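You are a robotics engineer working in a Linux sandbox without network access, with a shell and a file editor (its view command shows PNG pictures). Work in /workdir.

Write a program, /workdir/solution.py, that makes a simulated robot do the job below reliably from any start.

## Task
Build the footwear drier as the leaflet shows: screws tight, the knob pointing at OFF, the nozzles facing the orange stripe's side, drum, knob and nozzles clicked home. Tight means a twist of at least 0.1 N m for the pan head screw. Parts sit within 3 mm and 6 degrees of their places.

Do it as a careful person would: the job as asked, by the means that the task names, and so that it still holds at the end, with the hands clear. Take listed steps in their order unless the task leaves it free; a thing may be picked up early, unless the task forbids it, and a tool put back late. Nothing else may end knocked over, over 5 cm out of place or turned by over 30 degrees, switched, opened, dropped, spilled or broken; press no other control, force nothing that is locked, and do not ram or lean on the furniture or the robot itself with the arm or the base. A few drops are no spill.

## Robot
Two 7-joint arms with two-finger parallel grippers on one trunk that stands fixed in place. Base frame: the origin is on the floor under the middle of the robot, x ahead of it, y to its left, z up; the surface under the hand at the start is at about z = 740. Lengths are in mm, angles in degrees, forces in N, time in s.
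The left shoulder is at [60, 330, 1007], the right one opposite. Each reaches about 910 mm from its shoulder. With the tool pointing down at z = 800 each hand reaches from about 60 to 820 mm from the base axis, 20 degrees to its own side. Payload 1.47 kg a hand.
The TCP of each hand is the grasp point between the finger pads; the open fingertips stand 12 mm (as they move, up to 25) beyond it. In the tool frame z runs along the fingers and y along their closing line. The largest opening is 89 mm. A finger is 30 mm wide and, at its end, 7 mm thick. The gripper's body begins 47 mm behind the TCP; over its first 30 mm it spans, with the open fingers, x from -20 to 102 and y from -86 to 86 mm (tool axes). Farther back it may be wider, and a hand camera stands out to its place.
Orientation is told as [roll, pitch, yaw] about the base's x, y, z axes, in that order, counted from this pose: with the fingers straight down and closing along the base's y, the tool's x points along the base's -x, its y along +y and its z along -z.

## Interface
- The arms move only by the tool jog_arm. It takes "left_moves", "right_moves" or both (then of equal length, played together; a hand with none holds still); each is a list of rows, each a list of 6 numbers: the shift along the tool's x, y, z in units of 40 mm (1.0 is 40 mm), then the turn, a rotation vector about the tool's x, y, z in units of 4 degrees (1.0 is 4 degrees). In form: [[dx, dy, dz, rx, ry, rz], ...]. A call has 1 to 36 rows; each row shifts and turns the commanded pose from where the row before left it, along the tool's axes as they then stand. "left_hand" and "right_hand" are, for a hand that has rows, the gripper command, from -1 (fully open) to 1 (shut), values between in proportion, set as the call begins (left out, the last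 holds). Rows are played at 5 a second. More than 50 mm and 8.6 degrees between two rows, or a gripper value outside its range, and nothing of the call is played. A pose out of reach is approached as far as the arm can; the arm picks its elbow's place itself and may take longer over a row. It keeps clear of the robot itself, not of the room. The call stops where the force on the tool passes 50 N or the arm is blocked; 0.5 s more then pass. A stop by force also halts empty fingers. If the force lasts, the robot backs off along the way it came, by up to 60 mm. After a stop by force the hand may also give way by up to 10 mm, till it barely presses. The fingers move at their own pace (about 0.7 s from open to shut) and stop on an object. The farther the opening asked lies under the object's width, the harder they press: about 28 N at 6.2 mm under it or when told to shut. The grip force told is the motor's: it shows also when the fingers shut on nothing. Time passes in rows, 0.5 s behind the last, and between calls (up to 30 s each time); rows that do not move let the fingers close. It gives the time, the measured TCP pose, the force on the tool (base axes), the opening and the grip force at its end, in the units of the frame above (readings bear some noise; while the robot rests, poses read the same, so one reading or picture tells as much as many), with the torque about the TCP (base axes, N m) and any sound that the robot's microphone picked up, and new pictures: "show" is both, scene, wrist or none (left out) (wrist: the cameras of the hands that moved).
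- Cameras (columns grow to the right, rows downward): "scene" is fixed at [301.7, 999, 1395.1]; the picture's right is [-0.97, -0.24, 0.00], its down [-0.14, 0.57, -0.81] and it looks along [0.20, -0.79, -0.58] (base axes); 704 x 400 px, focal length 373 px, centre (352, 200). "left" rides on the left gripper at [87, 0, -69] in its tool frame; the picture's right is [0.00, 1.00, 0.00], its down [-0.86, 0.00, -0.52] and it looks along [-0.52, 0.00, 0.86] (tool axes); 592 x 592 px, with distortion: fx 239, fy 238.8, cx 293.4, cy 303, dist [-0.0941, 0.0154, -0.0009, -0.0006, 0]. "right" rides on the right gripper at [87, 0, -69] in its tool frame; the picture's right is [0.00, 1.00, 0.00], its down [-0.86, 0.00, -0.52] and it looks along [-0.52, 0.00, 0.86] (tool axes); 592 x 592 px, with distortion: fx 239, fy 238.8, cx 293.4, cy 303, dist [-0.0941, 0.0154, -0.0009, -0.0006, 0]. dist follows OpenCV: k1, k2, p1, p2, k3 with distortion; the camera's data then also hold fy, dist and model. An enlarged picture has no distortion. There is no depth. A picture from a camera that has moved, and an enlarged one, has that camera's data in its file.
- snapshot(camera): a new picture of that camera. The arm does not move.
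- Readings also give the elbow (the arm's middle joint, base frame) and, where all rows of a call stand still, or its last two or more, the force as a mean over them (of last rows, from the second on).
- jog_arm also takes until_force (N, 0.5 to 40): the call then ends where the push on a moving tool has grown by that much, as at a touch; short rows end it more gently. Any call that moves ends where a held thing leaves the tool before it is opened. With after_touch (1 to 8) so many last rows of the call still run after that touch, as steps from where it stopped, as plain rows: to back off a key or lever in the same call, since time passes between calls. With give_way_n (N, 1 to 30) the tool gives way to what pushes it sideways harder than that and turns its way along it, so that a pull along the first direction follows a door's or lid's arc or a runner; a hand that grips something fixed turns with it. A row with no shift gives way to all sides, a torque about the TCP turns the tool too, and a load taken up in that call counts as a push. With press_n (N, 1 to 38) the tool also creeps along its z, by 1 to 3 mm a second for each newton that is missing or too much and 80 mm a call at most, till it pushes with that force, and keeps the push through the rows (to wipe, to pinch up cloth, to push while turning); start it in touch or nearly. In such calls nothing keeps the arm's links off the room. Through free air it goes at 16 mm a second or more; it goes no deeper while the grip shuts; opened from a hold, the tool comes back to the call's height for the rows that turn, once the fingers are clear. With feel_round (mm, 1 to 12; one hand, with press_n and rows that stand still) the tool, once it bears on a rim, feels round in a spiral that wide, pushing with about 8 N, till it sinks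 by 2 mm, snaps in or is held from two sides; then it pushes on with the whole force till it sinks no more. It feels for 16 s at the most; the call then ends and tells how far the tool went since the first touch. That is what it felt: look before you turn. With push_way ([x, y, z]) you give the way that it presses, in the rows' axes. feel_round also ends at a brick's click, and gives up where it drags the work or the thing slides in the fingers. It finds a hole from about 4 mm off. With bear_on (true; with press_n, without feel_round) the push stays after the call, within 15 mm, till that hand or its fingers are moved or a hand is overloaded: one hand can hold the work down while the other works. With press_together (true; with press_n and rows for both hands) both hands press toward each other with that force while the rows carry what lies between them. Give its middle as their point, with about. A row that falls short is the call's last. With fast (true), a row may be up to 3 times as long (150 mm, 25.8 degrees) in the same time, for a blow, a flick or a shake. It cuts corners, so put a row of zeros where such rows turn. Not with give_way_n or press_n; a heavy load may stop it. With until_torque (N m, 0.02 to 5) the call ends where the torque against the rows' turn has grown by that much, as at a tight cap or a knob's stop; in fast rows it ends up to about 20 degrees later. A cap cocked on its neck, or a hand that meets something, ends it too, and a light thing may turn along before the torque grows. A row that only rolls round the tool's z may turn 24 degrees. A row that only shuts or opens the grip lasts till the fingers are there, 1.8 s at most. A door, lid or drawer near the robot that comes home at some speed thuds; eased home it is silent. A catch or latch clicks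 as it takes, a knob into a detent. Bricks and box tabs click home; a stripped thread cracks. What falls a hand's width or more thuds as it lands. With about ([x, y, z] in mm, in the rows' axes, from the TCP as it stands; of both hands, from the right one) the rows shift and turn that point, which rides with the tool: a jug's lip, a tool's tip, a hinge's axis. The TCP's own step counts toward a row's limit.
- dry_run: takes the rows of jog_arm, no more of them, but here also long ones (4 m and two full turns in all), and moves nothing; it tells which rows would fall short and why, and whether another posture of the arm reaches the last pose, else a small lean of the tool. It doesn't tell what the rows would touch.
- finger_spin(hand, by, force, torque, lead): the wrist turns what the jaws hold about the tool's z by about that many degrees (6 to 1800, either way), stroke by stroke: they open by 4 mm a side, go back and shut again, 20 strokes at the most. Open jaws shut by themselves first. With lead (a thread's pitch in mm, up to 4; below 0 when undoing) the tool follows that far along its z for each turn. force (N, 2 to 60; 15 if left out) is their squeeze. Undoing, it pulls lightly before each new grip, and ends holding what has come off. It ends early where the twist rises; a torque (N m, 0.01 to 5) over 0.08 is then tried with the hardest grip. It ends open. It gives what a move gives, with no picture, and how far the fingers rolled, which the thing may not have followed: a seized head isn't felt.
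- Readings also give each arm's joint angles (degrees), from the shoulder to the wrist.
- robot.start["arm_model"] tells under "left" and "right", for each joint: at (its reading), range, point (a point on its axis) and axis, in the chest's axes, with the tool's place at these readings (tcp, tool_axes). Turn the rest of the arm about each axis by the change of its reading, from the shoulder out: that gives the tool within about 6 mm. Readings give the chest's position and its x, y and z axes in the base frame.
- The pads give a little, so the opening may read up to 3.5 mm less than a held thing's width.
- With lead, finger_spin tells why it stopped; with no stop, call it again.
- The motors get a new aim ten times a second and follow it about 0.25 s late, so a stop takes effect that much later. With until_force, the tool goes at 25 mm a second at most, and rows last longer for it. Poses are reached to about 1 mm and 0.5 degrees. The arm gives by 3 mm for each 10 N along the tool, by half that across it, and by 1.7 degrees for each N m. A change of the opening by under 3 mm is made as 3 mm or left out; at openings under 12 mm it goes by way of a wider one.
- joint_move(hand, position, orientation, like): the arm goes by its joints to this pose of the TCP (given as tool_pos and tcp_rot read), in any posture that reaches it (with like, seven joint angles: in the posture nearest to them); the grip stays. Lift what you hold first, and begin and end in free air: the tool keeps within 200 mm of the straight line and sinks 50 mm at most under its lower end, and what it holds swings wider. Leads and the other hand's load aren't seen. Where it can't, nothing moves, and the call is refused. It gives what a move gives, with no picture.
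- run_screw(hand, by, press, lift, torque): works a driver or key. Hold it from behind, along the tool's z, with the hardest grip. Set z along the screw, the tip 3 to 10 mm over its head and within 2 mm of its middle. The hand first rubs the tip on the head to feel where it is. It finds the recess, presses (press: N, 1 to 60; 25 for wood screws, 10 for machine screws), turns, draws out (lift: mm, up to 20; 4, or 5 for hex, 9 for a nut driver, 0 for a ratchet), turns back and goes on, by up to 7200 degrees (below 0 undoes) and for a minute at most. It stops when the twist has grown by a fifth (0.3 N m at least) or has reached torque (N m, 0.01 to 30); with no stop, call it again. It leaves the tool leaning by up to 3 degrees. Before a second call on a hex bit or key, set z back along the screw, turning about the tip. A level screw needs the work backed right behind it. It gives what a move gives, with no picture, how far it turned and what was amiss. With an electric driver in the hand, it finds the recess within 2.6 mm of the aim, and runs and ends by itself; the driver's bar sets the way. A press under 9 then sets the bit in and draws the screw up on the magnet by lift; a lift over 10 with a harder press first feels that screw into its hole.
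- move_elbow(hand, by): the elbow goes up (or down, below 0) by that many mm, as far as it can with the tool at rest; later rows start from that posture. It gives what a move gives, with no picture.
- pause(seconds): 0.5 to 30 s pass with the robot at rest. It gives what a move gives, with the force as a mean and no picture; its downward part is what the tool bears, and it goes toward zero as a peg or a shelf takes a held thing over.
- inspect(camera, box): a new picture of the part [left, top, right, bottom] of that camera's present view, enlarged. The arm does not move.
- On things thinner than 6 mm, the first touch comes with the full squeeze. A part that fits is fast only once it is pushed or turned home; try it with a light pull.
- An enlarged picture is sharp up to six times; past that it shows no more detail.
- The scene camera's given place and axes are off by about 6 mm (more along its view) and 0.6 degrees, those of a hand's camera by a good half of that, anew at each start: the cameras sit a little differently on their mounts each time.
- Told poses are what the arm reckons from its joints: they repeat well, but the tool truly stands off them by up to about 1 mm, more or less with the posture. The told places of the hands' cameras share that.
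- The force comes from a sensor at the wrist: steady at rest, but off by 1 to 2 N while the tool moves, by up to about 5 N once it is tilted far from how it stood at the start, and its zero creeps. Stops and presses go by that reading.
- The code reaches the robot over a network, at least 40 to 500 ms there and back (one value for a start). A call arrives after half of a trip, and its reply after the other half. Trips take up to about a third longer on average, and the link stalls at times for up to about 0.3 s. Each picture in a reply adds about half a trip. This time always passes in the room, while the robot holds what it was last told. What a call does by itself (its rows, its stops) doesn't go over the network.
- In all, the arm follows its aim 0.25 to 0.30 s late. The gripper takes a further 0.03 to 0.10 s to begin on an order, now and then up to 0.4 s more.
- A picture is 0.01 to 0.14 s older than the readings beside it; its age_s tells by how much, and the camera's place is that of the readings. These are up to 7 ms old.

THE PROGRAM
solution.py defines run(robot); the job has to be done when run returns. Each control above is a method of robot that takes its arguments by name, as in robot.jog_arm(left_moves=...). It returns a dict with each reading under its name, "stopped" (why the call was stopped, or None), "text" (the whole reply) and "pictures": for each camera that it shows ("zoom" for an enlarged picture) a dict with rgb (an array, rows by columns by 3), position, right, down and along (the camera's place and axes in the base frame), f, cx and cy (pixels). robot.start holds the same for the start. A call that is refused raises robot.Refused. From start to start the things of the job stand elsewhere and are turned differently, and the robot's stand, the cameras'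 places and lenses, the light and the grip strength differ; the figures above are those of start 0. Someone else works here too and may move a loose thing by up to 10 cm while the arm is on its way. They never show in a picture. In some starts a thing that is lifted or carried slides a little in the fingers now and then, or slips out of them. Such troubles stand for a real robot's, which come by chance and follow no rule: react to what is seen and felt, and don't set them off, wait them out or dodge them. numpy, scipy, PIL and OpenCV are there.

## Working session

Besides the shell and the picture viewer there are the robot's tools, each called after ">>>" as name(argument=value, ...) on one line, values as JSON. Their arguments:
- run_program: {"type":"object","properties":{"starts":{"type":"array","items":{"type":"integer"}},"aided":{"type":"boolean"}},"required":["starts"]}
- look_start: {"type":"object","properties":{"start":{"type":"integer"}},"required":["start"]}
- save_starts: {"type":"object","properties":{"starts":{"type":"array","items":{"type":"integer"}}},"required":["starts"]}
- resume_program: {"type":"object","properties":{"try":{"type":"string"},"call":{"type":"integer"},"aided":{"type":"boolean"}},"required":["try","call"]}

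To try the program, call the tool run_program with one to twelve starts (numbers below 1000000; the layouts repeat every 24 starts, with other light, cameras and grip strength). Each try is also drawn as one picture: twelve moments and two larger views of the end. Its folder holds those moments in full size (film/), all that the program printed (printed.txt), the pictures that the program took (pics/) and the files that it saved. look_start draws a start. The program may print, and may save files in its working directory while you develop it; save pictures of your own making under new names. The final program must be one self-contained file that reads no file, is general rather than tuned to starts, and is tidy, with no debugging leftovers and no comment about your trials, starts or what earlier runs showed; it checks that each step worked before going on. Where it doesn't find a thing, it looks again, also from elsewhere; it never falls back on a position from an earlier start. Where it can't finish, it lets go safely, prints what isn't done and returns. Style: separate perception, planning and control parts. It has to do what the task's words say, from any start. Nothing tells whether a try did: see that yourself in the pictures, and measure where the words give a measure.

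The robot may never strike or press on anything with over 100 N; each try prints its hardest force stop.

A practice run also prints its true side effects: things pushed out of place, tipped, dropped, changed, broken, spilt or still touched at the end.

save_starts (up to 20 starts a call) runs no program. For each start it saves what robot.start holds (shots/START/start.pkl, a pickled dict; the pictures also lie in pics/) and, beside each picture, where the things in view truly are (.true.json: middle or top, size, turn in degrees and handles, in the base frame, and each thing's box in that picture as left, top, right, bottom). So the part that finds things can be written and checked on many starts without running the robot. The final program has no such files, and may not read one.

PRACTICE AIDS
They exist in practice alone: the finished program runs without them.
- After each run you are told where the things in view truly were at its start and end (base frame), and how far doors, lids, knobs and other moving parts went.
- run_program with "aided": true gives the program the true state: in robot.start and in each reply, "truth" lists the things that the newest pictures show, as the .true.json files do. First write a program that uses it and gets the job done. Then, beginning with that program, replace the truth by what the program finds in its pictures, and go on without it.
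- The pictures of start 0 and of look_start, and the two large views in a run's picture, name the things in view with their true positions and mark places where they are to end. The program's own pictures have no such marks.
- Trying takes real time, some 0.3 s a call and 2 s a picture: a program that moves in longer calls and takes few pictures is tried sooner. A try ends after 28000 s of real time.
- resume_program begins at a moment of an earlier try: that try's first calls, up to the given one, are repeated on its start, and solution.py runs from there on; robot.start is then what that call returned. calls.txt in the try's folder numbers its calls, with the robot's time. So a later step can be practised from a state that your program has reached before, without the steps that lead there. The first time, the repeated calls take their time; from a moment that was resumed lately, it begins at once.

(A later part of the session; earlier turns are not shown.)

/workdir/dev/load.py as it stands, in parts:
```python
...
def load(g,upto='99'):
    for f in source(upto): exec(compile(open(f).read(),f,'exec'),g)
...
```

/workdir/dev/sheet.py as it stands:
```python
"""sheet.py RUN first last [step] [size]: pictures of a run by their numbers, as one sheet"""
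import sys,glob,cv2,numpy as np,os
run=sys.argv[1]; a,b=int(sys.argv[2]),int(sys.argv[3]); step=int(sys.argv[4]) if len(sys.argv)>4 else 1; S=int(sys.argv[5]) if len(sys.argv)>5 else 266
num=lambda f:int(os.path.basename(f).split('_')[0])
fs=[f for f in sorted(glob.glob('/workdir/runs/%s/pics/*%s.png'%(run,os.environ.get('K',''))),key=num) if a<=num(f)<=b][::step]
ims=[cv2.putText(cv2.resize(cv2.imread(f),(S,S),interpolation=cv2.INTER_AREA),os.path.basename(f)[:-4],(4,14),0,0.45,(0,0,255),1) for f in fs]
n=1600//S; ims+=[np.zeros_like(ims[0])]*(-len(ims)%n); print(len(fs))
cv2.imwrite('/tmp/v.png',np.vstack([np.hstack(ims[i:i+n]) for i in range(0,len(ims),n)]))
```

View /workdir/runs/047_start224/film.png

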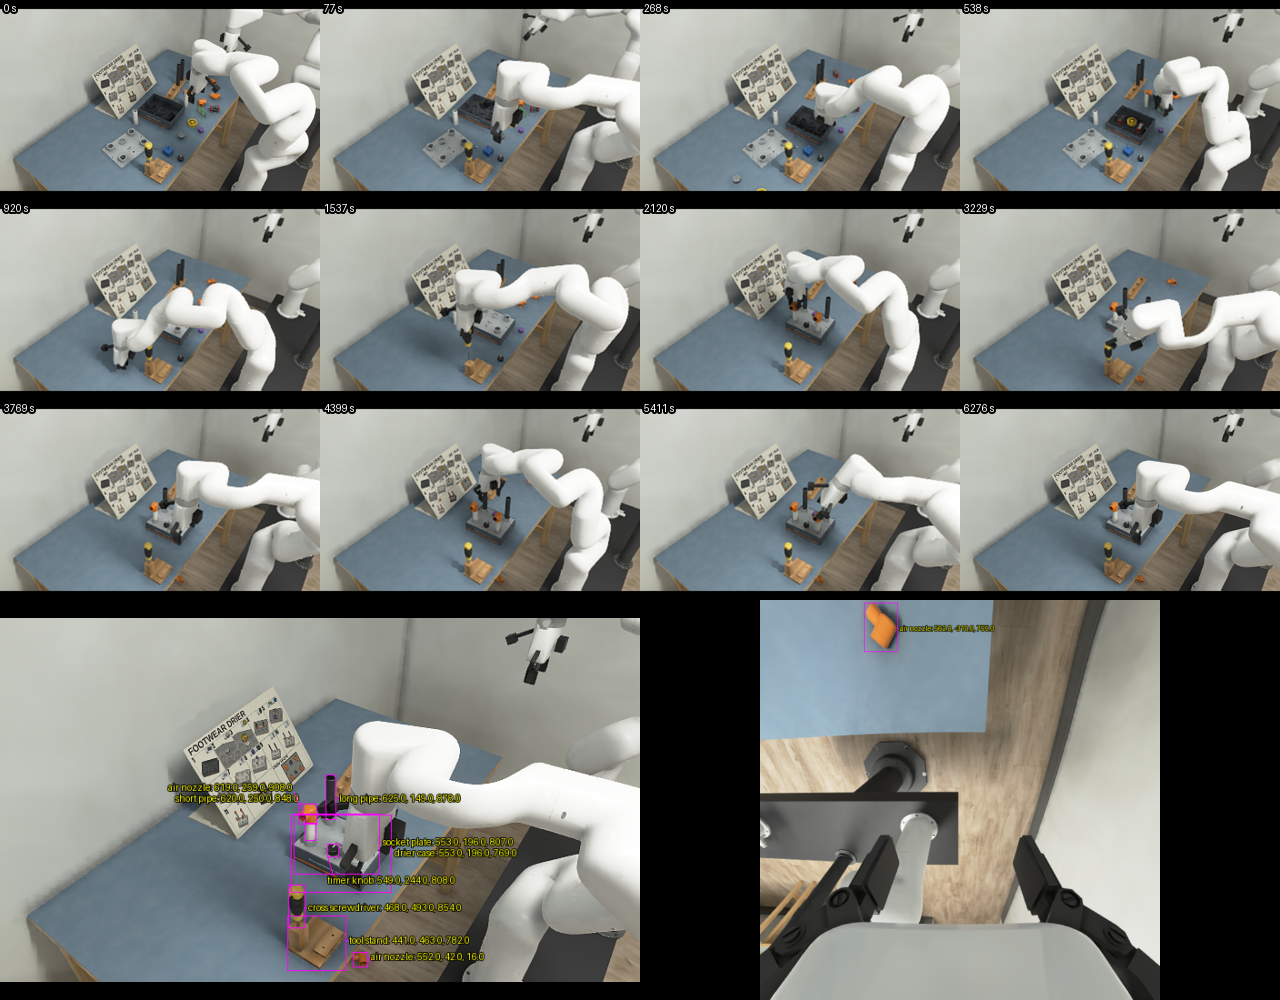

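```bash
cd /workdir; cat dev/src/60_control.py; sed -n 1,506p dev/src/50_planning.py
```

```text
# ======================================================================================================
# CONTROL
# ======================================================================================================

class Trouble(Exception):
    """Something has not gone as planned, and may be tried again."""


class Arm:
    """One arm with its gripper and its camera."""

    ROW_UNITS, MOST_ROWS, WIDEST = np.array([40, 40, 40, 4, 4, 4]), 36, 88.8

    def __init__(self, robot, side):
        self.robot, self.side = robot, side
        self.shoulder = np.add(robot.start["chest position"], robot.start["arm_model"][side]["point"][0])
        self.load, self.parked = None, False
        self.snapped, self.bumped = False, False        # whether a click was heard; whether it ran into something
        self.table_hue, self.idle_force = None, 0.0     # how its camera shows the table; what its wrist reads in free air
        self.parking = pointing_down((*self.shoulder[:2] + (260, 130 * np.sign(self.shoulder[1])), TABLE + 360))
        self._read(robot.start)
        self.aim, self.readings = self.pose, 1          # the commanded pose, as judged from so many readings
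        picture = robot.start["pictures"][side]
        left, _, right = np.linalg.svd(np.c_[picture["right"], picture["down"], picture["along"]])
        self.mount = inv(self.pose) @ frame(left @ right, picture["position"])

    def _read(self, reply):
        place, angles, self.opening, self.elbow, joints = (
            reply[f"{self.side}_{name}"] for name in ("tool_pos", "tcp_rot", "opening", "elbow", "joint angles"))
        self.pose = frame(Rotation.from_euler("xyz", angles, degrees=True).as_matrix() @ HAND_DOWN, place)
        self.twist, self.wound_up = joints[6] * np.sign(self.shoulder[1]), abs(joints[0]) > 115
        self.snapped |= "snap" in str(reply.get("heard"))
        return reply

    def _call(self, name, **arguments):
        try:
            return getattr(self.robot, name)(**arguments)
        except self.robot.Refused as refusal:
            raise Trouble(f"{name} was refused: {refusal}") from None

    def _rows(self, poses, stride):
        rows, at = [], self.aim
        for pose in poses:
            distance, angle = gap(at, pose)
            count = max(1, int(np.ceil(max(distance / stride, angle / min(stride, 6), (at - pose)[2, 3] / 14))))
            stops = [between(at, pose, step / count) for step in range(count + 1)]
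            rows += [twist_of(inv(a) @ b) / self.ROW_UNITS for a, b in zip(stops, stops[1:])]
            at = pose
        return rows

    def _jog(self, poses=(), stride=30, still=0, opening=None, **options):
        """Plays rows through the poses and then some that stand still. Returns why it was stopped, if it was."""
        rows = np.round(self._rows(poses, stride) + [np.zeros(6)] * still, 5)
        if opening is not None:
            options[f"{self.side}_hand"] = float(np.clip(1 - 2 * opening / self.WIDEST, -1, 1))
        for part in np.array_split(rows, np.ceil(len(rows) / self.MOST_ROWS)):
            stopped = self._read(self._call("jog_arm", **{f"{self.side}_moves": part.tolist()}, **options))["stopped"]
            if stopped:
                break
        aim = poses[-1] if len(poses) else self.aim
        distance, angle = gap(aim, self.pose)
        if stopped or "press_n" in options or distance > 2 or angle > 1:
            self.aim, self.readings = self.pose, 1
        elif len(poses):
            self.readings = min(self.readings + 1, 5)
            self.aim = between(aim, self.pose, 1 / self.readings)
        if self.load is not None and self.is_empty() and opening is None:
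            raise Trouble(f"the {self.load.kind.name} slipped out of the fingers")
        return stopped

    def is_empty(self):
        return self.opening < 1.5 and self.load.kind is not CASE

    def move(self, *poses, stride=30, **options):
        """Goes through the poses in free air, and makes sure of the last."""
        for path in (poses, poses[-1:], poses[-1:]):
            stopped = self._jog(path, stride, **options)
            distance, angle = gap(self.pose, poses[-1])
            if stopped or distance > 25:
                break
            if distance < 1.5 and angle < 1:
                return
        if stopped or distance > 3.5 or angle > 2:
            self.bumped |= bool(stopped) and "left the tool" not in stopped
            raise Trouble(f"the {self.side} arm fell {distance:.0f} mm short ({stopped or 'out of reach'})")

    def height_over(self, pose):
        return self.pose[2, 3] - pose[2, 3]

    def rise(self, height, stride=30):
        self.move(shift(z=height) @ self.aim, stride=stride)

    def touch(self, pose, force, stride):
        """Goes toward the pose until it meets with a force. Returns whether it did."""
        return bool(self._jog([pose], stride, until_force=force))

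    def press(self, force, seconds):
        """Bears straight down, giving way to the sides."""
        self._jog(still=round(5 * seconds), press_n=min(force + max(self.idle_force, 0), 38),
                  push_way=np.round(-self.pose[2, :3], 4).tolist(), give_way_n=1 if force < 8 else 2)

    def ease(self):
        """Takes the force off after pressing."""
        self.press(1.5, 2)

    def set_opening(self, opening):
        self._jog(still=1 if opening == 0 else 3, opening=opening)

    def pause(self):
        return self._read(self._call("pause", seconds=0.5))

    def raise_elbow(self):
        """Brings the elbow back up, where it has sunk. Returns whether the arm then stands as planned."""
        planned = Posture(self.shoulder, self.pose[None]).elbow[0]
        if planned[2] - self.elbow[2] > 15:
            self._read(self._call("move_elbow", hand=self.side, by=float(planned[2] - self.elbow[2])))
        return norm(planned - self.elbow) < 150

    def unwind(self, pose):
        """Goes up, and then by the joints to an upright pose, with the elbow up and the wrist untwisted."""
        hanging = 0 if self.load is None else self.pose[2, 3] - self.load.corners()[:, 2].min()
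        self._jog([shift(z=max(0, pose[2, 3] + hanging - self.pose[2, 3])) @ self.pose])
        like = [-np.sign(self.shoulder[1]) * heading(pose[:3, 3] - self.shoulder), -25, 0, 120, 0, 80, 0]
        angles = Rotation.from_matrix(pose[:3, :3] @ HAND_DOWN).as_euler("xyz", degrees=True)
        self._read(self._call("joint_move", hand=self.side, position=(pose[:3, 3] + hanging * Z).tolist(),
                              orientation=angles.tolist(), like=like))
        self.aim, self.readings = self.pose, 1

    def run_screw(self, torque):
        """Turns the screw under the held screwdriver. Returns why it stopped, if it did."""
        reply = self._read(self._call("run_screw", hand=self.side, by=3600, press=10, lift=4, torque=torque))
        self.aim, self.readings = self.pose, 1
        return reply["stopped"]

    def look(self):
        """The whole picture of the hand's camera, once the arm is at rest."""
        self.idle_force = self.pause()[f"{self.side}_mean force"][2]
        picture = self._call("snapshot", camera=self.side)["pictures"][self.side]
        return View(picture, self.pose @ self.mount, [Body(hand_shape(round(self.opening)), self.pose)])

    def enlarge(self, view, points):
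        """The part of the present view that shows the points, enlarged; none if that is most of the view."""
        pixels = view.project(points)
        low, high = pixels.min(0) - 12, pixels.max(0) + 12
        half = max((high - low).max() / 2, view.size[0] / 12 + 1)
        if half > view.size[0] / 3:
            return []
        middle = np.clip((low + high) / 2, half, np.array(view.size) - 1 - half)
        picture = self._call("inspect", camera=self.side, box=np.r_[middle - half, middle + half].astype(int).tolist())
        return [View(picture["pictures"]["zoom"], view.pose, view.screens, points.mean(0))]


# ======================================================================================================
# PLANNING
# ======================================================================================================

HAND_DOWN = np.diag([-1.0, 1.0, -1.0])          # the tool's axes where roll, pitch and yaw read zero
CAMERA = np.array([87, 0, -69])                 # where a hand's camera sits, in the tool's frame
HOVER = 70                                      # from this far above a grip the hand takes its last look


def pointing_down(place, yaw=180, lean=0):
    """A tool pose. At yaw 180 the camera is on the far side; a lean raises the camera's side."""
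    return shift(*place) @ turn(Z, yaw) @ turn(Y, lean) @ frame(HAND_DOWN)


def excess(value, easy, limit):
    """A cost that is zero up to the easy value, rises to one at the limit, and is infinite beyond it."""
    share = np.maximum((value - easy) / (limit - easy), 0)
    return np.where(share > 1, np.inf, share ** 2)


def dots(a, b):
    return (a * b).sum(-1, keepdims=True)


def likeness(tools, poses, reach):
    """For each pose of the tool, how many of the other poses are much like it."""
    return sum(norm((tools - pose)[:, :3] / (0.6, 0.6, 0.6, reach), axis=(1, 2)) < 1 for pose in poses)


class Posture:
    """How an arm stands, with its elbow up, when its tool is at each of the given poses."""

    UPPER_ARM, FOREARM, KINK, WRIST, HAND = 298, 351, np.radians(12.7), 76, 247

    def __init__(self, shoulder, tools):
        along = tools[:, :3, 2]
        flange = tools[:, :3, 3] - self.HAND * along - shoulder
        forearm = unit(flange * (1, 1, 0))
        for _ in range(4):
            outward = unit(forearm - dots(forearm, along) * along)
            wrist = flange - self.WRIST * outward
            stretch = norm(wrist, axis=1, keepdims=True)
            way = wrist / stretch
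            up = unit(Z - way[:, 2:] * way)
            ahead = (self.UPPER_ARM ** 2 - self.FOREARM ** 2 + stretch ** 2) / (2 * stretch)
            height = np.sqrt(np.maximum(self.UPPER_ARM ** 2 - ahead ** 2, 0))
            dip = np.arctan2(height, stretch - ahead) + self.KINK
            forearm = np.cos(dip) * way - np.sin(dip) * up
        under = -np.sin(dip) * way - np.cos(dip) * up
        self.wrist, self.elbow = shoulder + wrist, shoulder + ahead * way + height * up
        self.flange, self.hinge = shoulder + flange, np.cross(along, outward)
        self.stretch = stretch[:, 0]
        other_shoulder = shoulder * (1, -1, 1)
        self.crossing = norm(np.array([self.wrist, self.flange]) - other_shoulder, axis=2).min(0)
        self.bend = np.degrees(np.arccos(np.clip(dots(forearm, along), -1, 1)))[:, 0]
        self.roll = np.degrees(np.arctan2(np.abs(dots(np.cross(forearm, under), along)), dots(under, along)))[:, 0]
        self.twist = np.degrees(np.arctan2(dots(outward, tools[:, :3, 1]), dots(outward, tools[:, :3, 0])))[:, 0]

    def strain(self, lenient=0):
        """The cost of each posture, leaving out the twist of the last joint."""
        return (2 * excess(self.stretch, 570, 647) + 3 * excess(self.stretch, 632, 644 + 2 * lenient)
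                + excess(-self.stretch, -300, -240 + 30 * lenient) + excess(-self.crossing, -300, -215 + 20 * lenient)
                + excess(-self.bend, -35, -12 + 6 * lenient) + excess(self.bend, 115, 140 + 10 * lenient)
                + excess(self.roll, 80, 115 + 15 * lenient))

    def cost(self):
        return self.strain() + excess(np.abs(self.twist), 100, 150) + np.abs(self.twist) / 600

    def links(self):
        """Points along and across the forearm and the wrist."""
        points = [self.wrist + share * (self.elbow - self.wrist) + side * self.hinge
                  for share, side in ((0, 0), (0, 50), (0, -50), (0.15, 0), (0.25, 45), (0.25, -45), (0.3, 0), (0.45, 0))]
        return np.stack([*points, self.flange], axis=1)


@functools.cache
def hand_cloud(opening, shut_to=None):
    """Points on the hand, the corners first, and for each the margin (see Relief) that it must keep."""
    solids = hand_shape(opening).solids
    parts = [(solid, 5, 1) for solid in solids[:4]] + [(solid, 8, 2) for solid in solids[4:8]] + [(solids[8], 16, 3)]
    parts += [(Solid(corners), 18, 3) for corners in (box((30, 107), (-15, 15), (-150, -62)),
                                                      box((-55, -30), (-17, 17), (-118, -80)),
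                                                      lathe((50, -160), (50, -210), sides=8))]
    if shut_to is not None:
        parts += [(solid, 8, 1) for solid in hand_shape(shut_to).solids[:2]]
    clouds = [(solid.corners, margin) for solid, _, margin in parts]
    clouds += [(solid.skin(spacing), margin) for solid, spacing, margin in parts]
    return (np.vstack([points for points, _ in clouds]).astype(np.float32),
            np.concatenate([np.full(len(points), margin) for points, margin in clouds]))


def lowering_cost(relief, tools, cloud):
    """The cost of lowering the hand straight down to each pose: infinite if it would touch something."""
    (points, margins), tools = cloud, tools.astype(np.float32)
    cost = np.full(len(tools), np.inf)
    likely = np.flatnonzero(relief.room(carry_all(tools, points[:80]), margins[:80])[0] > 0)
    for part in np.array_split(likely, 1 + len(likely) // 200):
        least, more, most = relief.room(carry_all(tools[part], points), margins, margins + 1, margins + 2)
        cost[part] = np.where(least > 0, 0.8 * (more < 0) + 0.3 * (most < 0), np.inf)
    return cost


def free_ground(relief, world):
    """Points on the table, and how far each lies from all things and from the table's edge."""
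    xs, ys = (corner + Relief.CELL * np.arange(0, size, 2) for corner, size in zip(Relief.CORNER, Relief.SIZE))
    points = box(xs, ys, (TABLE,))
    bare = relief.maps[2, ::2, ::2] < TABLE + 4
    bare &= world.open_ground(points).reshape(bare.shape)
    return points, 2 * Relief.CELL * cv2.distanceTransform(bare.astype(np.uint8), cv2.DIST_L2, 5).ravel() + 4


def curve(shoulder, start, end, long_way, bulge):
    """Poses from start to end that turn about the vertical. A bulge draws them toward an easy, upright posture."""
    change = end[:3, :3] @ start[:3, :3].T
    yaw = np.degrees(np.arctan2(change[1, 0] - change[0, 1], change[0, 0] + change[1, 1]))
    tilt = Rotation.from_matrix(turn(Z, -yaw)[:3, :3] @ change).as_rotvec()
    yaw -= np.copysign(360, yaw) * long_way
    count = max(gap(start, end)[0] / 22, (abs(yaw) + np.degrees(norm(tilt))) / 5, 20 * bulge, 1)
    share = np.linspace(0, 1, int(np.ceil(count)) + 1)[:, None]
    turns = Rotation.from_rotvec(share * np.radians(yaw) * Z) * Rotation.from_rotvec(share * tilt)
    axes = turns.as_matrix() @ start[:3, :3]
    places = start[:3, 3] + share * (end - start)[:3, 3]
    pull, outward = bulge * np.sin(np.pi * share), (places - shoulder) * (1, 1, 0)
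    poses = np.tile(np.eye(4), (len(share), 1, 1))
    poses[:, :3, :3] = Rotation.from_rotvec(pull * np.cross(axes[:, :, 2], -Z)).as_matrix() @ axes
< truncated lines 280-418 >
... - spot, axis=1) < 80] = np.inf

    def _stands(self, arm, spot, wanted, picking=False):
        """The poses in which the thing can stand at a spot, and for each of them the cost of each wanted grip."""
        stands = shift(*spot) @ np.vstack(self.kind.stands)
        costs = self.rate(arm, (stands[:, None] @ self.kind.spins).reshape(-1, 4, 4), HOVER, picking, wanted)
        return stands, costs.reshape(len(stands), len(self.kind.spins), -1)

    def _set_down(self, arm, spot, sequels):
        """The move that stands the thing at a spot so that it and its sequel (a cost for each stand) are cheapest."""
        stands, places = self._stands(arm, spot, self.can_pick(arm))
        totals = (places.min(1) + self.picks[arm].min(0)).min(1) + sequels
        for index in np.argsort(totals)[:3]:
            move = np.isfinite(totals[index]) and self._move(arm, stands[index] @ self.kind.spins, places[index], HOVER)
            if move:
                return move._replace(cost=totals[index])
        return None

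    def _sequels(self, arm, spot, seats):
        """For each stand at a spot, the cost of going on to the seat: at once, or after standing the thing upright."""
        ends = seats + self.grips.costs
        upright = np.vstack(self.kind.stands)[:, 2, 2] > 0.99
        righting = np.full(len(ends), np.inf)
        if upright.any() and not upright.all():
            righting = self._stands(arm, spot, True)[1][upright].min((0, 1)) + self.grips.costs + 2 * self.RELAY
        picks = self._stands(arm, spot, np.isfinite(np.minimum(ends, righting)), picking=True)[1].min(1)
        return self.RELAY + np.minimum((picks + ends).min(1), np.where(upright, np.inf, (picks + righting).min(1)))

    def aside(self, keep_out=()):
        """A move to any free place, upright if that can be."""
        tilts = 1 - np.vstack(self.kind.stands)[:, 2, 2]
        return cheapest(self._set_down(arm, spot, cost + 2 * tilts) for arm in filter(self.can_pick_any, self.picks)
                        for spot, cost in itertools.islice(self._spots([arm], keep_out), 4))

    def anyhow(self):
        """A move that lowers the held thing onto a free place, turned just as it is."""
        arm, thing = self.thing.base, self.thing
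        lowest = min(thing.corners()[:, 2].min(), carry(arm.pose, hand_cloud(round(arm.opening))[0])[:, 2].min())
        for spot, cost in self._spots([arm]):
            goal = shift(*(spot - (*thing.heart[:2], lowest))) @ thing.pose
            return Move(cost, arm, thing, thing.pose, inv(thing.local), arm.opening, goal)
        return None

    def direct(self, home, rise):
        """The move that takes the thing home with one grip."""
        homes = home @ self.kind.spins
        best = cheapest(self._move(arm, homes, self.rate(arm, homes, rise, wanted=self.can_pick(arm)), rise)
                        for arm in self.picks)
        return best and best._replace(final=True)

    def toward(self, home, rise):
        """The move that takes the thing home, or the first of the moves that do so by way of the table."""
        best = self.direct(home, rise)
        if best and best.cost < 4.5:
            return best
        seats = {arm: self.rate(arm, home @ self.kind.spins, rise) for arm in self.arms}
        pairs = [(first, second, self._spots({first, second})) for first in filter(self.can_pick_any, self.picks)
                 for second in self.arms if np.isfinite(seats[second]).any()]
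        for tried in range(20):
            for first, second, spots in pairs:
                for spot, cost in itertools.islice(spots, 1):
                    sequels = cost + self._sequels(second, spot, seats[second].min(0))
                    if np.isfinite(sequels).any():
                        best = cheapest([best, self._set_down(first, spot, sequels)])
            if best and tried >= 3:
                break
        return best


def cheapest(moves):
    return min(filter(None, moves), key=lambda move: move.cost, default=None)


def plan_clearing(world, thing, arms, shunned, home, rise):
    """A move that takes away one of the loose things which keep this one from being brought home."""
    near = sorted((other for other in world.loose() if other is not thing),
                  key=lambda other: min(norm((other.heart - place)[:2]) for place in (thing.heart, home[:3, 3]))
                  - other.heart[2])
    for count in range(1, min(len(near), 8) + 1):
        wanted = Planner(world, thing, arms, shunned, ignored=near[:count]).toward(home, rise)
        if wanted:
            hands = [Body(hand_shape(88), pose @ wanted.grip) for pose in (wanted.start, wanted.goal)]
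            moves = (Planner(world, other, arms, shunned).aside(hands) for other in reversed(near[:count]))
            return next(filter(None, moves), None)
    return None


Pusher = collections.namedtuple("Pusher", "opening cloud poses costs")
Pusher.__doc__ = "A hand at an opening, or with a tool, and the poses in which it pushes along x with its tip at the origin."
Stroke = collections.namedtuple("Stroke", "cost arm thing opening start end on_top")
Stroke.__doc__ = "An arm's fingertip or tool goes from the start to the end: on top of a thing, or else behind it."
Raking = collections.namedtuple("Raking", "thing fetch")
Raking.__doc__ = "A screw is worked out of a nook with the screwdriver, which the move fetches."


@functools.cache
def fingers_as_pusher(opening):
    """The hand pushes, upright or leaning, with the lowest spot of either fingertip, or of both if it is shut."""
    leans = [np.eye(4), *(turn(bearing(way), lean) for way in range(0, 360, 45) for lean in (15, 30, 42))]
    poses = np.array([lean @ pointing_down((0, 0, 0), yaw) for lean in leans for yaw in range(0, 360, 45)])
    tips = np.outer((1, -1), np.add(opening / 2, (1, 6))) if opening else [(-5, 5)]
    ends = np.array([carry_all(poses, box((-14, 14), tip, (fingertip(opening),))) for tip in tips])
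    low = ends[..., 2] < ends[..., 2].min((0, 2))[:, None] + 1
    poses = np.array([moved(poses[at], -ends[tip, at, low[tip, at]].mean(0)) for tip, at in np.argwhere(low.any(2))])
    return Pusher(opening, hand_cloud(opening), poses, 3 * (1 + poses[:, 2, 2]) + opening / 100)


def driver_as_pusher(arm):
    """The held screwdriver pushes upright, best with the camera ahead of it."""
    tip, (points, margins) = lathe((1.2, 0), (2.4, 2), (3.6, 4)), hand_cloud(round(arm.opening))
    blade = np.float32(carry(arm.load.local, np.vstack([tip, DRIVER.shape.skin[:200]])))
    poses = np.array([turn(Z, yaw) @ inv(arm.load.local) for yaw in range(0, 360, 30)])
    return Pusher(None, (np.vstack([blade, points]), np.r_[np.zeros(len(blade), int), margins]), poses, -poses[:, 0, 0] / 2)


def stroke_starts(thing, relief, way, pusher):
    """Poses from which a stroke can go that way, how far each is behind the thing's heart, and their costs."""
    heights, (points, margins) = thing.skin()[:, 2], pusher.cloud
    steps, poses = np.linspace(0, thing.shape.radius + 20, 14), turn(Z, heading(way)) @ pusher.poses
    tools, backs = shifted(poses, thing.heart - np.outer(steps, way)), np.repeat(steps, len(poses))
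    lifts = np.concatenate([1 - relief.room(carry_all(part, points), margins)[0]
                            for part in np.array_split(np.float32(tools), len(steps))])
    to_topple = thing.kind is SCREW and abs(thing.pose[2, 2]) > 0.9
    lowest = heights.max() - 7 if to_topple else heights.min() + 1
    tips = np.maximum(thing.heart[2] + lifts, lowest)
    tools = moved(tools, np.outer(tips - thing.heart[2], Z))
    dragging = 4 + excess(tips - heights.max(), 3, 6) if pusher.opening == 0 else np.inf
    pushing = 6 * excess((tips - lowest) / (heights.max() - lowest), 0, 0.78) + backs / 100
    costs = np.where(backs == 0, dragging, pushing) + np.tile(pusher.costs, len(steps))
    costs[np.isfinite(costs)] += lowering_cost(relief, tools[np.isfinite(costs)], pusher.cloud)
    return tools, backs, costs


def plan_stroke(world, thing, arms, shunned):
    """A stroke that brings a thing, which no grip fits, to more open ground: a push from behind, or a drag from above."""
    driver, skin, strokes = arms[0].load, thing.skin()[:300], []
    around, everything = Relief(world.besides(thing, driver)), Relief(world.besides(driver))
    pushers = [driver_as_pusher(arms[0])] if driver else [fingers_as_pusher(0), fingers_as_pusher(30)]
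    for way, pusher in itertools.product(map(bearing, range(0, 360, 20)), pushers):
        tools, backs, costs = stroke_starts(thing, everything, way, pusher)
        costs += likeness(tools, shunned, 3 if driver else 30)
        run_up = np.maximum(backs - ((thing.heart - skin) @ way).max(), 0)
        for length in range(10, 61, 10):
            slid, ends = skin + length * way, moved(tools, np.outer(length + run_up, way))
            some = np.flatnonzero(np.isfinite(costs))
            if not len(some) or around.room(slid, 0)[0] < -3 or world.inset(slid).min() < 30:
                break
            costs[some] += lowering_cost(around, moved(ends[some], Z / 2), pusher.cloud) / 10
            crowded = np.mean(around.room(slid[:, None], Relief.WIDE)[0] < -20)
            for arm in arms:
                first, last = Posture(arm.shoulder, tools[some]), Posture(arm.shoulder, ends[some])
                totals = costs[some] + 3 * crowded - length / 60 + first.cost() + last.strain()
                totals[around.room(first.links(), Relief.FOREARM)[0] < 0] = np.inf
                best = some[totals.argmin()]
                strokes.append(Stroke(totals.min(), arm, thing, pusher.opening, tools[best], ends[best], backs[best] == 0))
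    points = np.vstack([pusher.cloud[0][::3] for pusher in pushers])
    for stroke in sorted((stroke for stroke in strokes if stroke.cost < np.inf), key=lambda stroke: stroke.cost):
        if route(stroke.arm.shoulder, everything, stroke.arm.parking, stroke.start, points) is not None:
            return stroke
    return None


def case_place(world, shoulder):
    """Where the case should stand so that an upright tool reaches all of it, and the things that are in the way."""
    case = world.one(CASE)
    steps = box(np.arange(-300, 61, 15), np.arange(-210, 301, 15), np.arange(-90, 91, 15))
    shares = np.linspace(0, 1, 7)
    turns = {yaw: np.array([about(case.pose[:3, 3], turn(Z, yaw * share)) @ case.pose for share in shares])
             for yaw in np.unique(steps[:, 2])}
    paths = moved(np.array([turns[yaw] for yaw in steps[:, 2]]), shares[:, None] * (steps * (1, 1, 0))[:, None])
    work = carry_all(paths[:, -1], np.array([(*place, 0) for place in SOCKETS + SCREW_HOLES]))
    reach = norm((work - shoulder)[..., :2], axis=2)
    cost = (1.5 * excess(reach.max(1), 560, 622) + excess(-reach.min(1), -380, -320) + norm(steps[:, :2], axis=1) / 150
            + np.abs(steps[:, 2]) / 25 + 1.5 * steps.any(1)
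            + excess(-world.inset(carry_all(paths[:, -1], slab((220, 170, 0)))).min(1), -25, -4))
    paths, cost = paths[np.isfinite(cost)], cost[np.isfinite(cost)]
    in_the_way = {}
    for thing in world.besides(case):
        corners = thing.shape.corners[::1 + len(thing.shape.corners) // 40]
        points = carry(thing.pose, np.vstack([thing.shape.skin[:60], corners]))
        if thing.kind is EASEL:
            points = carry(thing.pose, box((0,), np.arange(-212, 213, 10), (0,)))
        local = np.abs(carry_all(inv(paths).reshape(-1, 4, 4).astype(np.float32), points.astype(np.float32))[..., :2])
        room = np.maximum(local[..., 0] - 110, local[..., 1] - 85).min(1).reshape(len(paths), -1)
        if thing in world.loose():
            in_the_way[thing] = ((room.min(1) < np.clip(room[:, 0] - 1, 3, 12))
                                 | (room[:, -1] < np.minimum(room[:, 0] - 1, 25)))
            cost += in_the_way[thing] * (5 if thing.kind is PLATE else 1.5)
        else:
            cost[room.min(1) < np.minimum(room[:, 0] - 1, 20)] = np.inf
        if thing.kind is DRIVER:
            cost += 3 * excess(-room[:, -1], -120, -30)
    if not np.isfinite(cost).any():
        return case.pose[None], []
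    return paths[cost.argmin()], [thing for thing, hit in in_the_way.items() if hit[cost.argmin()]]


def plan_drag(world, arm, path, shunned):
    """The grip on the case's wall with which to draw it along the path."""
    planner = Planner(world, world.one(CASE), [arm], shunned)
    grips = planner.grips
    pulls = carry(path[0], grips.poses[:, :3, 3]) - path[0][:3, 3]
    lever = np.abs(np.cross(pulls, unit((path[-1] - path[0])[:3, 3]))[:, 2])
    totals = (planner.picks[arm][0] + planner.rate(arm, path[1:], HOVER, picking=True).max(0)
              + lever / 60 + excess(grips.poses[:, 2, 2], -1, -0.9))
    best = totals.argmin()
    if np.isfinite(totals[best]):
        return Move(totals[best], arm, planner.thing, path[0], grips.poses[best], grips.widths[best], path[-1])
    return None


def plan_press(arms, relief, point):
    """The arm and the upright pose with which shut fingertips press on a point."""
    tools = np.array([pointing_down(point + fingertip(0) * Z, yaw) for yaw in range(0, 360, 15)])
    costs = np.array([Posture(arm.shoulder, moved(tools, 25 * Z)).cost() for arm in arms])
    costs += lowering_cost(relief, moved(tools, 10 * Z), hand_cloud(0))
    arm, tool = np.unravel_index(costs.argmin(), costs.shape)
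    return (arms[arm], tools[tool]) if np.isfinite(costs.min()) else (None, None)


def plan_view(world, thing, arms, shunned, earlier):
    """The arm and the pose from which its camera sees a thing well, and otherwise than from the earlier eyes."""
    others, skin = world.besides(thing), carry(thing.pose, thing.shape.skin[:40])
    relief, points = Relief(world.besides() + [thing], world.safe_floor()), hand_cloud(88)[0][::3]
    turns = np.array([pointing_down((0, 0, 0), yaw, lean) for yaw in range(0, 360, 30) for lean in (0, 15, 30, 45)])
    options = []
    for arm, extra in itertools.product(arms, (0, 60, 140)):
        cameras = turns @ arm.mount
        distance = 150 + thing.shape.radius + extra
        eyes = thing.heart - distance * unit(cameras[:, :3, 2] - 0.1 * cameras[:, :3, 1])
        tools = moved(turns, eyes - cameras[:, :3, 3])
        cost = Posture(arm.shoulder, tools).cost() + extra / 100 + 0.5 * arm.parked + 3 * likeness(tools, shunned, 100)
        cost[relief.room(carry_all(tools, points), Relief.WIDE)[0] < 0] = np.inf
        for eye in earlier:
            cost += 2 * np.exp(-norm(eyes - eye, axis=1) / 60)
        options += [(cost[index], arm, tools[index], eyes[index]) for index in np.flatnonzero(np.isfinite(cost))]
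    options = sorted(options, key=lambda option: option[0])[:40]
    hidden = [np.any([body.hides(eye, skin) for body in others], axis=0).mean() for *_, eye in options]
    if not options:
        return None, None
    return options[np.argmin([option[0] + 5 * share for option, share in zip(options, hidden)])][1:3]
```

```bash
cd /workdir; cat runs/047_start224/printed.txt | head -30; ls runs/047_start224/film; awk '$2>2100 && $2<2900' runs/047_start224/calls.txt | awk '{printf "%s:%s:%s ", $1,$2,$4} END {print ""}' | cut -c1-6000; ls runs/047_start224/pics | grep png | sort -n | awk 'NR%40==0' | tr '\n' ' '; cat runs/047_start224/pics/$(ls runs/047_start224/pics | grep json | sort -n | sed -n 300p)
```

```text
Trying again to put the screws in their holes, as the screw slipped out of the fingers.
Trying again to click the nozzles on, facing the stripe, as the nozzle slipped out of the fingers.
Trying again to find the parts, as the nozzle cannot be found.
Trying again to find the parts, as the nozzle cannot be found.
Trying again to find the parts, as the nozzle cannot be found.
Trying again to find the parts, as the nozzle cannot be found.
Trying again to find the parts, as the nozzle cannot be found.
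Trying again to find the parts, as the nozzle cannot be found.
Trying again to find the parts, as the nozzle cannot be found.
Trying again to find the parts, as the nozzle cannot be found.
Trying again to find the parts, as the nozzle cannot be found.
Stopped, as the nozzle cannot be found. Not done: find the parts; click the nozzles on, facing the stripe; check the drier.
00_0s.png
01_77s.png
02_268s.png
03_538s.png
04_920s.png
05_1537s.png
06_2120s.png
07_3229s.png
08_3769s.png
09_4399s.png
10_5411s.png
11_6276s.png
840:2100.4:inspect 841:2102.5:jog_arm 842:2106.7:jog_arm 843:2110.0:jog_arm 844:2113.8:jog_arm 845:2116.7:jog_arm 846:2118.4:jog_arm 847:2119.9:jog_arm 848:2121.2:jog_arm 849:2125.8:jog_arm 850:2130.9:jog_arm 851:2134.2:jog_arm 852:2137.5:jog_arm 853:2140.4:jog_arm 854:2141.9:jog_arm 855:2143.2:jog_arm 856:2144.5:pause 857:2144.9:snapshot 858:2145.4:inspect 859:2166.4:jog_arm 860:2167.7:pause 861:2168.1:snapshot 862:2168.6:inspect 863:2169.9:jog_arm 864:2173.4:jog_arm 865:2175.3:jog_arm 866:2176.6:jog_arm 867:2183.1:jog_arm 868:2185.7:jog_arm 869:2187.0:pause 870:2192.8:jog_arm 871:2194.2:pause 872:2194.5:snapshot 873:2195.1:inspect 874:2195.6:inspect 875:2196.1:inspect 876:2196.6:inspect 877:2197.1:inspect 878:2197.6:inspect 879:2198.1:inspect 880:2198.7:inspect 881:2199.2:inspect 882:2199.7:inspect 883:2215.2:jog_arm 884:2216.5:pause 885:2216.9:snapshot 886:2217.5:inspect 887:2218.0:inspect 888:2224.5:jog_arm 889:2225.9:jog_arm 890:2227.2:pause 891:2227.5:snapshot 892:2228.1:inspect 893:2235.9:jog_arm 894:2237.2:pause 895:2237.6:snapshot 896:2238.1:inspect 897:2240.1:jog_arm 898:2248.1:jog_arm 899:2249.4:pause 900:2249.8:snapshot 901:2253.7:jog_arm 902:2255.0:pause 903:2255.4:snapshot 904:2259.3:jog_arm 905:2260.6:pause 906:2261.0:snapshot 907:2265.1:jog_arm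 908:2266.4:pause 909:2266.7:snapshot 910:2271.1:jog_arm 911:2272.7:move_elbow 912:2274.0:pause 913:2274.4:snapshot 914:2277.8:jog_arm 915:2279.2:pause 916:2279.5:snapshot 917:2285.4:jog_arm 918:2290.5:jog_arm 919:2291.6:jog_arm 920:2293.1:move_elbow 921:2294.4:pause 922:2294.8:snapshot 923:2298.5:jog_arm 924:2299.8:pause 925:2300.2:snapshot 926:2303.7:jog_arm 927:2305.0:pause 928:2305.3:snapshot 929:2309.0:jog_arm 930:2310.3:pause 931:2310.6:snapshot 932:2320.9:jog_arm 933:2325.6:jog_arm 934:2326.7:jog_arm 935:2328.2:jog_arm 936:2329.5:pause 937:2329.9:snapshot 938:2330.5:inspect 939:2338.3:jog_arm 940:2339.6:pause 941:2340.0:snapshot 942:2340.5:inspect 943:2350.1:jog_arm 944:2352.0:move_elbow 945:2353.4:pause 946:2353.7:snapshot 947:2357.6:jog_arm 948:2358.9:pause 949:2359.3:snapshot 950:2363.2:jog_arm 951:2364.6:move_elbow 952:2365.9:pause 953:2366.2:snapshot 954:2370.5:jog_arm 955:2371.8:pause 956:2372.2:snapshot 957:2376.4:jog_arm 958:2378.1:move_elbow 959:2379.5:pause 960:2379.8:snapshot 961:2383.5:jog_arm 962:2384.6:jog_arm 963:2388.9:joint_move 964:2394.0:jog_arm 965:2395.3:pause 966:2395.7:snapshot 967:2400.7:jog_arm 968:2406.4:jog_arm 969:2408.0:move_elbow 970:2409.5:pause 971:2409.8:snapshot 972:2413.5:jog_arm 973:2415.0:move_elbow 974:2416.4:pause 975:2416.7:snapshot 976:2420.0:jog_arm 977:2421.3:pause 978:2421.7:snapshot 979:2425.3:jog_arm 980:2426.7:move_elbow 981:2428.1:pause 982:2428.4:snapshot 983:2439.3:jog_arm 984:2440.9:move_elbow 985:2445.6:jog_arm 986:2446.7:jog_arm 987:2448.2:jog_arm 988:2449.6:pause 989:2449.9:snapshot 990:2450.6:inspect 991:2458.5:jog_arm 992:2459.8:pause 993:2460.1:snapshot 994:2460.7:inspect 995:2472.0:jog_arm 996:2473.6:move_elbow 997:2474.9:pause 998:2475.2:snapshot 999:2480.0:jog_arm 1000:2481.9:jog_arm 1001:2483.2:pause 1002:2483.5:snapshot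 1003:2487.4:jog_arm 1004:2488.8:pause 1005:2489.1:snapshot 1006:2493.2:jog_arm 1007:2494.5:pause 1008:2494.8:snapshot 1009:2499.1:jog_arm 1010:2500.5:pause 1011:2500.8:snapshot 1012:2504.4:jog_arm 1013:2505.7:pause 1014:2506.0:snapshot 1015:2512.7:jog_arm 1016:2513.9:jog_arm 1017:2518.0:jog_arm 1018:2519.4:pause 1019:2519.7:snapshot 1020:2523.4:jog_arm 1021:2524.8:pause 1022:2525.1:snapshot 1023:2528.4:jog_arm 1024:2529.8:pause 1025:2530.1:snapshot 1026:2533.6:jog_arm 1027:2534.9:pause 1028:2535.3:snapshot 1029:2546.7:jog_arm 1030:2551.5:jog_arm 1031:2553.0:jog_arm 1032:2554.3:pause 1033:2554.6:snapshot 1034:2555.3:inspect 1035:2563.1:jog_arm 1036:2564.4:pause 1037:2564.7:snapshot 1038:2565.4:inspect 1039:2573.9:jog_arm 1040:2575.2:pause 1041:2575.6:snapshot 1042:2576.2:inspect 1043:2576.7:inspect 1044:2577.3:inspect 1045:2577.8:inspect 1046:2578.3:inspect 1047:2578.8:inspect 1048:2579.3:inspect 1049:2579.8:inspect 1050:2580.3:inspect 1051:2580.8:inspect 1052:2596.0:jog_arm 1053:2597.3:pause 1054:2597.7:snapshot 1055:2598.3:inspect 1056:2598.8:inspect 1057:2606.3:jog_arm 1058:2607.7:pause 1059:2608.0:snapshot 1060:2608.6:inspect 1061:2616.3:jog_arm 1062:2617.7:pause 1063:2618.0:snapshot 1064:2618.6:inspect 1065:2630.4:jog_arm 1066:2631.9:move_elbow 1067:2633.2:pause 1068:2633.6:snapshot 1069:2637.5:jog_arm 1070:2638.8:pause 1071:2639.1:snapshot 1072:2643.0:jog_arm 1073:2644.4:pause 1074:2644.7:snapshot 1075:2649.0:jog_arm 1076:2650.3:pause 1077:2650.7:snapshot 1078:2654.9:jog_arm 1079:2656.0:jog_arm 1080:2657.1:jog_arm 1081:2658.5:pause 1082:2658.8:snapshot 1083:2662.3:jog_arm 1084:2663.6:pause 1085:2663.9:snapshot 1086:2669.9:jog_arm 1087:2674.8:jog_arm 1088:2676.7:move_elbow 1089:2678.0:pause 1090:2678.4:snapshot 1091:2682.0:jog_arm 1092:2683.4:pause 1093:2683.7:snapshot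 1094:2687.0:jog_arm 1095:2688.3:pause 1096:2688.7:snapshot 1097:2692.2:jog_arm 1098:2693.5:pause 1099:2693.8:snapshot 1100:2703.9:jog_arm 1101:2705.0:jog_arm 1102:2709.7:jog_arm 1103:2711.2:jog_arm 1104:2712.5:pause 1105:2712.8:snapshot 1106:2713.4:inspect 1107:2721.5:jog_arm 1108:2722.8:pause 1109:2723.2:snapshot 1110:2723.8:inspect 1111:2733.3:jog_arm 1112:2735.1:move_elbow 1113:2736.4:pause 1114:2736.8:snapshot 1115:2740.7:jog_arm 1116:2741.8:jog_arm 1117:2743.1:pause 1118:2743.4:snapshot 1119:2747.3:jog_arm 1120:2748.6:pause 1121:2749.0:snapshot 1122:2753.9:jog_arm 1123:2755.8:jog_arm 1124:2757.1:pause 1125:2757.5:snapshot 1126:2761.8:jog_arm 1127:2763.5:move_elbow 1128:2764.8:pause 1129:2765.1:snapshot 1130:2768.8:jog_arm 1131:2769.9:jog_arm 1132:2774.2:joint_move 1133:2779.1:jog_arm 1134:2780.4:pause 1135:2780.8:snapshot 1136:2785.9:jog_arm 1137:2791.6:jog_arm 1138:2793.1:move_elbow 1139:2794.4:pause 1140:2794.8:snapshot 1141:2798.6:jog_arm 1142:2800.2:move_elbow 1143:2801.5:pause 1144:2801.8:snapshot 1145:2805.1:jog_arm 1146:2806.5:pause 1147:2806.8:snapshot 1148:2810.3:jog
188_left.png 354_left.png 509_zoom.png 666_zoom.png 840_zoom.png 990_right.png 1113_zoom.png 1230_zoom.png 1321_zoom.png 1443_zoom.png 1547_zoom.png 1689_right.png 1790_left.png 1893_zoom.png 2030_left.png 2135_left.png 2266_zoom.png 2384_right.png 2483_left.png 2625_zoom.png 2744_right.png {"position": [684.9, -132.1, 1161.9], "right": [0.002, -1.0, -0.003], "down": [-0.9986, -0.0022, 0.0542], "along": [-0.0542, 0.0028, -0.9986], "f": 239.0, "cx": 293.4, "cy": 303.0, "fy": 238.8, "dist": [-0.0941, 0.0154, -0.0009, -0.0006, 0], "model": "radial", "age_s": 0.082}
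```

```bash
cd /workdir; python3 dev/sheet.py 047_start224 820 900 1 320; ls runs/047_start224/pics | grep json | sort -n | awk -F_ '$1>=820 && $1<=900' | while read f; do echo -n "$f "; python3 -c "import json,sys; d=json.load(open('runs/047_start224/pics/$f')); print(d['position'], d['along'])"; done; sed -n 120,270p dev/src/50_planning.py
```

```text
14
821_left.json [563.2, 222.6, 1018.8] [-0.5152, 0.1116, -0.8497]
822_zoom.json [563.2, 222.6, 1018.9] [-0.5152, 0.1116, -0.8497]
830_right.json [594.2, -15.2, 853.5] [-0.7073, -0.5646, -0.4254]
831_zoom.json [594.2, -15.2, 853.5] [-0.7074, -0.5645, -0.4254]
839_right.json [452.4, 248.8, 1068.5] [0.419, 0.0234, -0.9077]
840_zoom.json [452.4, 248.8, 1068.5] [0.419, 0.0234, -0.9077]
861_left.json [557.5, 219.4, 1082.6] [-0.5142, 0.134, -0.8472]
862_zoom.json [557.5, 219.4, 1082.6] [-0.5141, 0.134, -0.8472]
867_right.json [641.5, -128.0, 957.0] [-0.1548, 0.4015, -0.9027]
868_zoom.json [641.5, -128.0, 957.0] [-0.1549, 0.4015, -0.9027]
877_right.json [568.4, -164.1, 851.3] [-0.236, 0.8748, -0.4232]
878_zoom.json [568.4, -164.1, 851.3] [-0.2359, 0.8748, -0.4232]
893_left.json [626.6, -11.6, 917.3] [-0.4997, -0.135, -0.8556]
894_zoom.json [626.6, -11.6, 917.3] [-0.4997, -0.135, -0.8556]
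    count = max(gap(start, end)[0] / 22, (abs(yaw) + np.degrees(norm(tilt))) / 5, 20 * bulge, 1)
    share = np.linspace(0, 1, int(np.ceil(count)) + 1)[:, None]
    turns = Rotation.from_rotvec(share * np.radians(yaw) * Z) * Rotation.from_rotvec(share * tilt)
    axes = turns.as_matrix() @ start[:3, :3]
    places = start[:3, 3] + share * (end - start)[:3, 3]
    pull, outward = bulge * np.sin(np.pi * share), (places - shoulder) * (1, 1, 0)
    poses = np.tile(np.eye(4), (len(share), 1, 1))
    poses[:, :3, :3] = Rotation.from_rotvec(pull * np.cross(axes[:, :, 2], -Z)).as_matrix() @ axes
    poses[:, :3, 3] = places + pull * (450 * unit(outward) - outward)
    return poses


def route(shoulder, relief, start, end, points, twist=None):
    """Poses that take the points (of hand and load) from straight above start to straight above end, or None."""
    margins = (Relief.WIDE, Relief.SAGGING), (Relief.WIDE, Relief.FOREARM), (Relief.NARROW, Relief.FOREARM)
    for (hand_margin, arm_margin), bulge in itertools.product(margins, (0, 0.4, 0.8)):
        for long_way in (False, True):
            poses = curve(shoulder, start, end, long_way, bulge)
            lifts = np.maximum(-relief.room(carry_all(poses, points), hand_margin)[0],
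                               -relief.room(Posture(shoulder, poses).links(), arm_margin)[0]).clip(0)
            steps = np.abs(np.subtract.outer(np.arange(len(poses)), np.arange(len(poses))))
            poses[:, 2, 3] += (lifts - 25 * np.maximum(steps - 1, 0)).max(1)
            posture = Posture(shoulder, poses)
            twists = np.unwrap(posture.twist, period=360)
            twists += 0 if twist is None else 360 * np.round((twist - twists[0]) / 360)
            strain = np.isinf(posture.strain(lenient=1)) | (np.abs(twists) > max(163, abs(twists[0]) + 1))
            if not strain[2:].any() and not strain[-1] and posture.stretch.max() < 647:
                return poses
    return None


def load_points(kind, grip):
    """Points on a held part, in the tool's frame."""
    return carry(inv(grip), kind.shape.skin[:400])


class Grips:
    """Ways to hold a thing: tool poses in its own frame, with their widths and costs."""

    PADS = [(0, 22, 0), (0, 13, 0.1), (0, 6.5, 0.4), (0, 4, 0.8), (9, 6, 0.9), (-9, 6, 0.9), (11.5, 2.7, 1.6),
            (-11.5, 2.7, 1.6)]                  # where a pad touches: off its middle, back from its tip; and the cost

    def __init__(self, poses, widths, costs):
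        self.poses, self.widths, self.costs = np.array(poses), np.array(widths), np.array(costs)

    @classmethod
    @functools.cache
    def of(cls, kind):
        """All the grips at its pinches with which the open hand keeps clear of the thing itself."""
        skin, grips = kind.shape.skin[:max(100, len(kind.shape.skin) // 8)], []
        for point, line, width, cost in kind.pinches:
            down = unit(np.cross(line, np.cross(-Z if abs(line[2]) < 0.99 else X, line)))
            pinch = frame(np.c_[np.cross(line, down), line, down], point)
            for (side, back, pad_cost), angle in itertools.product(cls.PADS, np.arange(0, 360, 11.25)):
                grip = pinch @ turn(Y, angle) @ shift(-side, 0, back - fingertip(width))
                points = carry(inv(grip), skin)
                near = points[points[:, 2] < fingertip(width) + 5]
                if (hand_shape(pick_opening(width)).distance(near) > np.where(near[:, 2] < -30, 5, 0.5)).all():
                    for tool in (grip, grip @ turn(Z, 180)):
                        tip_hidden = kind is DRIVER and angle_between(carry(tool, CAMERA) - point, Z) < 30
                        grips.append((tool, width, cost + pad_cost + 3 * tip_hidden))
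        return cls(*zip(*grips))


def pick_opening(width):
    return round(min(width + np.clip(0.4 * width, 8, 14), 88))


def release_opening(width):
    return round(max(width + 8, 14))


Move = collections.namedtuple("Move", "cost arm thing start grip width goal final", defaults=[False])
Move.__doc__ = "An arm takes a thing by a grip from its pose at the start to a goal, which is final if it is its seat."


class Planner:
    """Chooses how to move one thing. It shuns the tool poses at which something has gone wrong."""

    RELAY = 1.5                                 # the cost of setting a thing down on the way

    def __init__(self, world, thing, arms, shunned=(), grips=None, ignored=()):
        self.world, self.thing, self.arms, self.shunned = world, thing, arms, shunned
        self.kind, self.around = thing.kind, Relief(world.besides(thing, *ignored))
        if thing.base in arms:
            self.grips = Grips([inv(thing.local)], [thing.base.opening], [0])
            self.starts, self.picks = thing.pose[None], {thing.base: np.zeros((1, 1))}
        else:
            sunk = -self.around.room(thing.corners()[None], 0)[0][0]
            self.grips = grips or Grips.of(self.kind)
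            self.starts = shift(z=sunk if 0 < sunk < 1.5 else 0) @ thing.pose @ self.kind.spins
            self.picks = {arm: self.rate(arm, self.starts, HOVER, picking=True) + self.grips.costs for arm in arms}

    def rate(self, arm, poses, rise, picking=False, wanted=True):
        """The cost of each wanted grip at each pose of the thing, if the hand comes down by rise."""
        grips, relief, ups = self.grips, self.around, poses[:, 2, :3]
        slant, sink = ups @ grips.poses[:, :3, 1].T, -ups @ grips.poses[:, :3, 2].T
        steepest = 0.2 if self.kind.is_at_rest(poses[0]) else 0.4
        which, grip = np.nonzero((np.abs(slant) < steepest) & (sink > 0.42) & wanted)
        tools = poses[which] @ grips.poses[grip]
        low = Posture(arm.shoulder, tools)
        cost = np.maximum(low.cost(), Posture(arm.shoulder, moved(tools, rise * Z)).cost())
        cost += 3.5 * (1 - sink[which, grip]) + 20 * slant[which, grip] ** 2 + 3 * np.maximum(-tools[:, 2, 0], 0)
        cost[relief.room(low.links(), Relief.FOREARM)[0] < 0] = np.inf
        cost += 1.5 * likeness(tools, self.shunned, 60)
        for width in np.unique(grips.widths):
            some = np.flatnonzero((grips.widths[grip] == width) & np.isfinite(cost))
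            opening = pick_opening(width) if picking else release_opening(width)
            cost[some] += lowering_cost(relief, tools[some], hand_cloud(opening, round(width)))
        costs = np.full(slant.shape, np.inf)
        costs[which, grip] = cost
        return costs

    def can_pick(self, arm):
        """Which of the grips the arm can take where the thing is now."""
        return np.isfinite(self.picks[arm]).any(0)

    def can_pick_any(self, arm):
        return self.can_pick(arm).any()

    def _move(self, arm, goals, places, rise):
        """The cheapest move to one of the goals for which there is a route."""
        picks, grips = self.picks[arm], self.grips
        totals = picks.min(0) + places.min(0)
        for index in np.argsort(totals)[:4]:
            if np.isfinite(totals[index]):
                start, goal = self.starts[picks[:, index].argmin()], goals[places[:, index].argmin()]
                grip, width = grips.poses[index], grips.widths[index]
                points = np.vstack([hand_cloud(round(width))[0][::3], load_points(self.kind, grip)])
                if route(arm.shoulder, self.around, start @ grip, shift(z=rise) @ goal @ grip, points) is not None:
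                    return Move(totals[index], arm, self.thing, start, grip, width, goal)
        return None

    def _spots(self, arms, keep_out=()):
        """Free places on the table that these arms reach, and their costs; the best come first."""
        relief = Relief([*self.world.besides(self.thing), *keep_out]) if keep_out else self.around
        points, room = free_ground(relief, self.world)
        span = norm(self.kind.shape.corners - self.kind.heart, axis=1).max()
        room = room - (span / 2 if self.kind in PIPES else span)
        distances = np.array([norm((points - arm.shoulder)[:, :2], axis=1) for arm in arms])
        cost = (2.5 * excess(-room, -110, -8) + norm(points - self.thing.heart, axis=1) / 1500
                + excess(-self.world.inset(points), -110, -40)
                + (excess(distances, 620, 780) + excess(-distances, -420, -300)).sum(0))
        while np.isfinite(cost.min()):
            spot = points[cost.argmin()]
            yield spot, cost.min()
            cost[norm(points - spot, axis=1) < 80] = np.inf

    def _stands(self, arm, spot, wanted, picking=False):
        """The poses in which the thing can stand at a spot, and for each of them the cost of each wanted grip."""
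        stands = shift(*spot) @ np.vstack(self.kind.stands)
```

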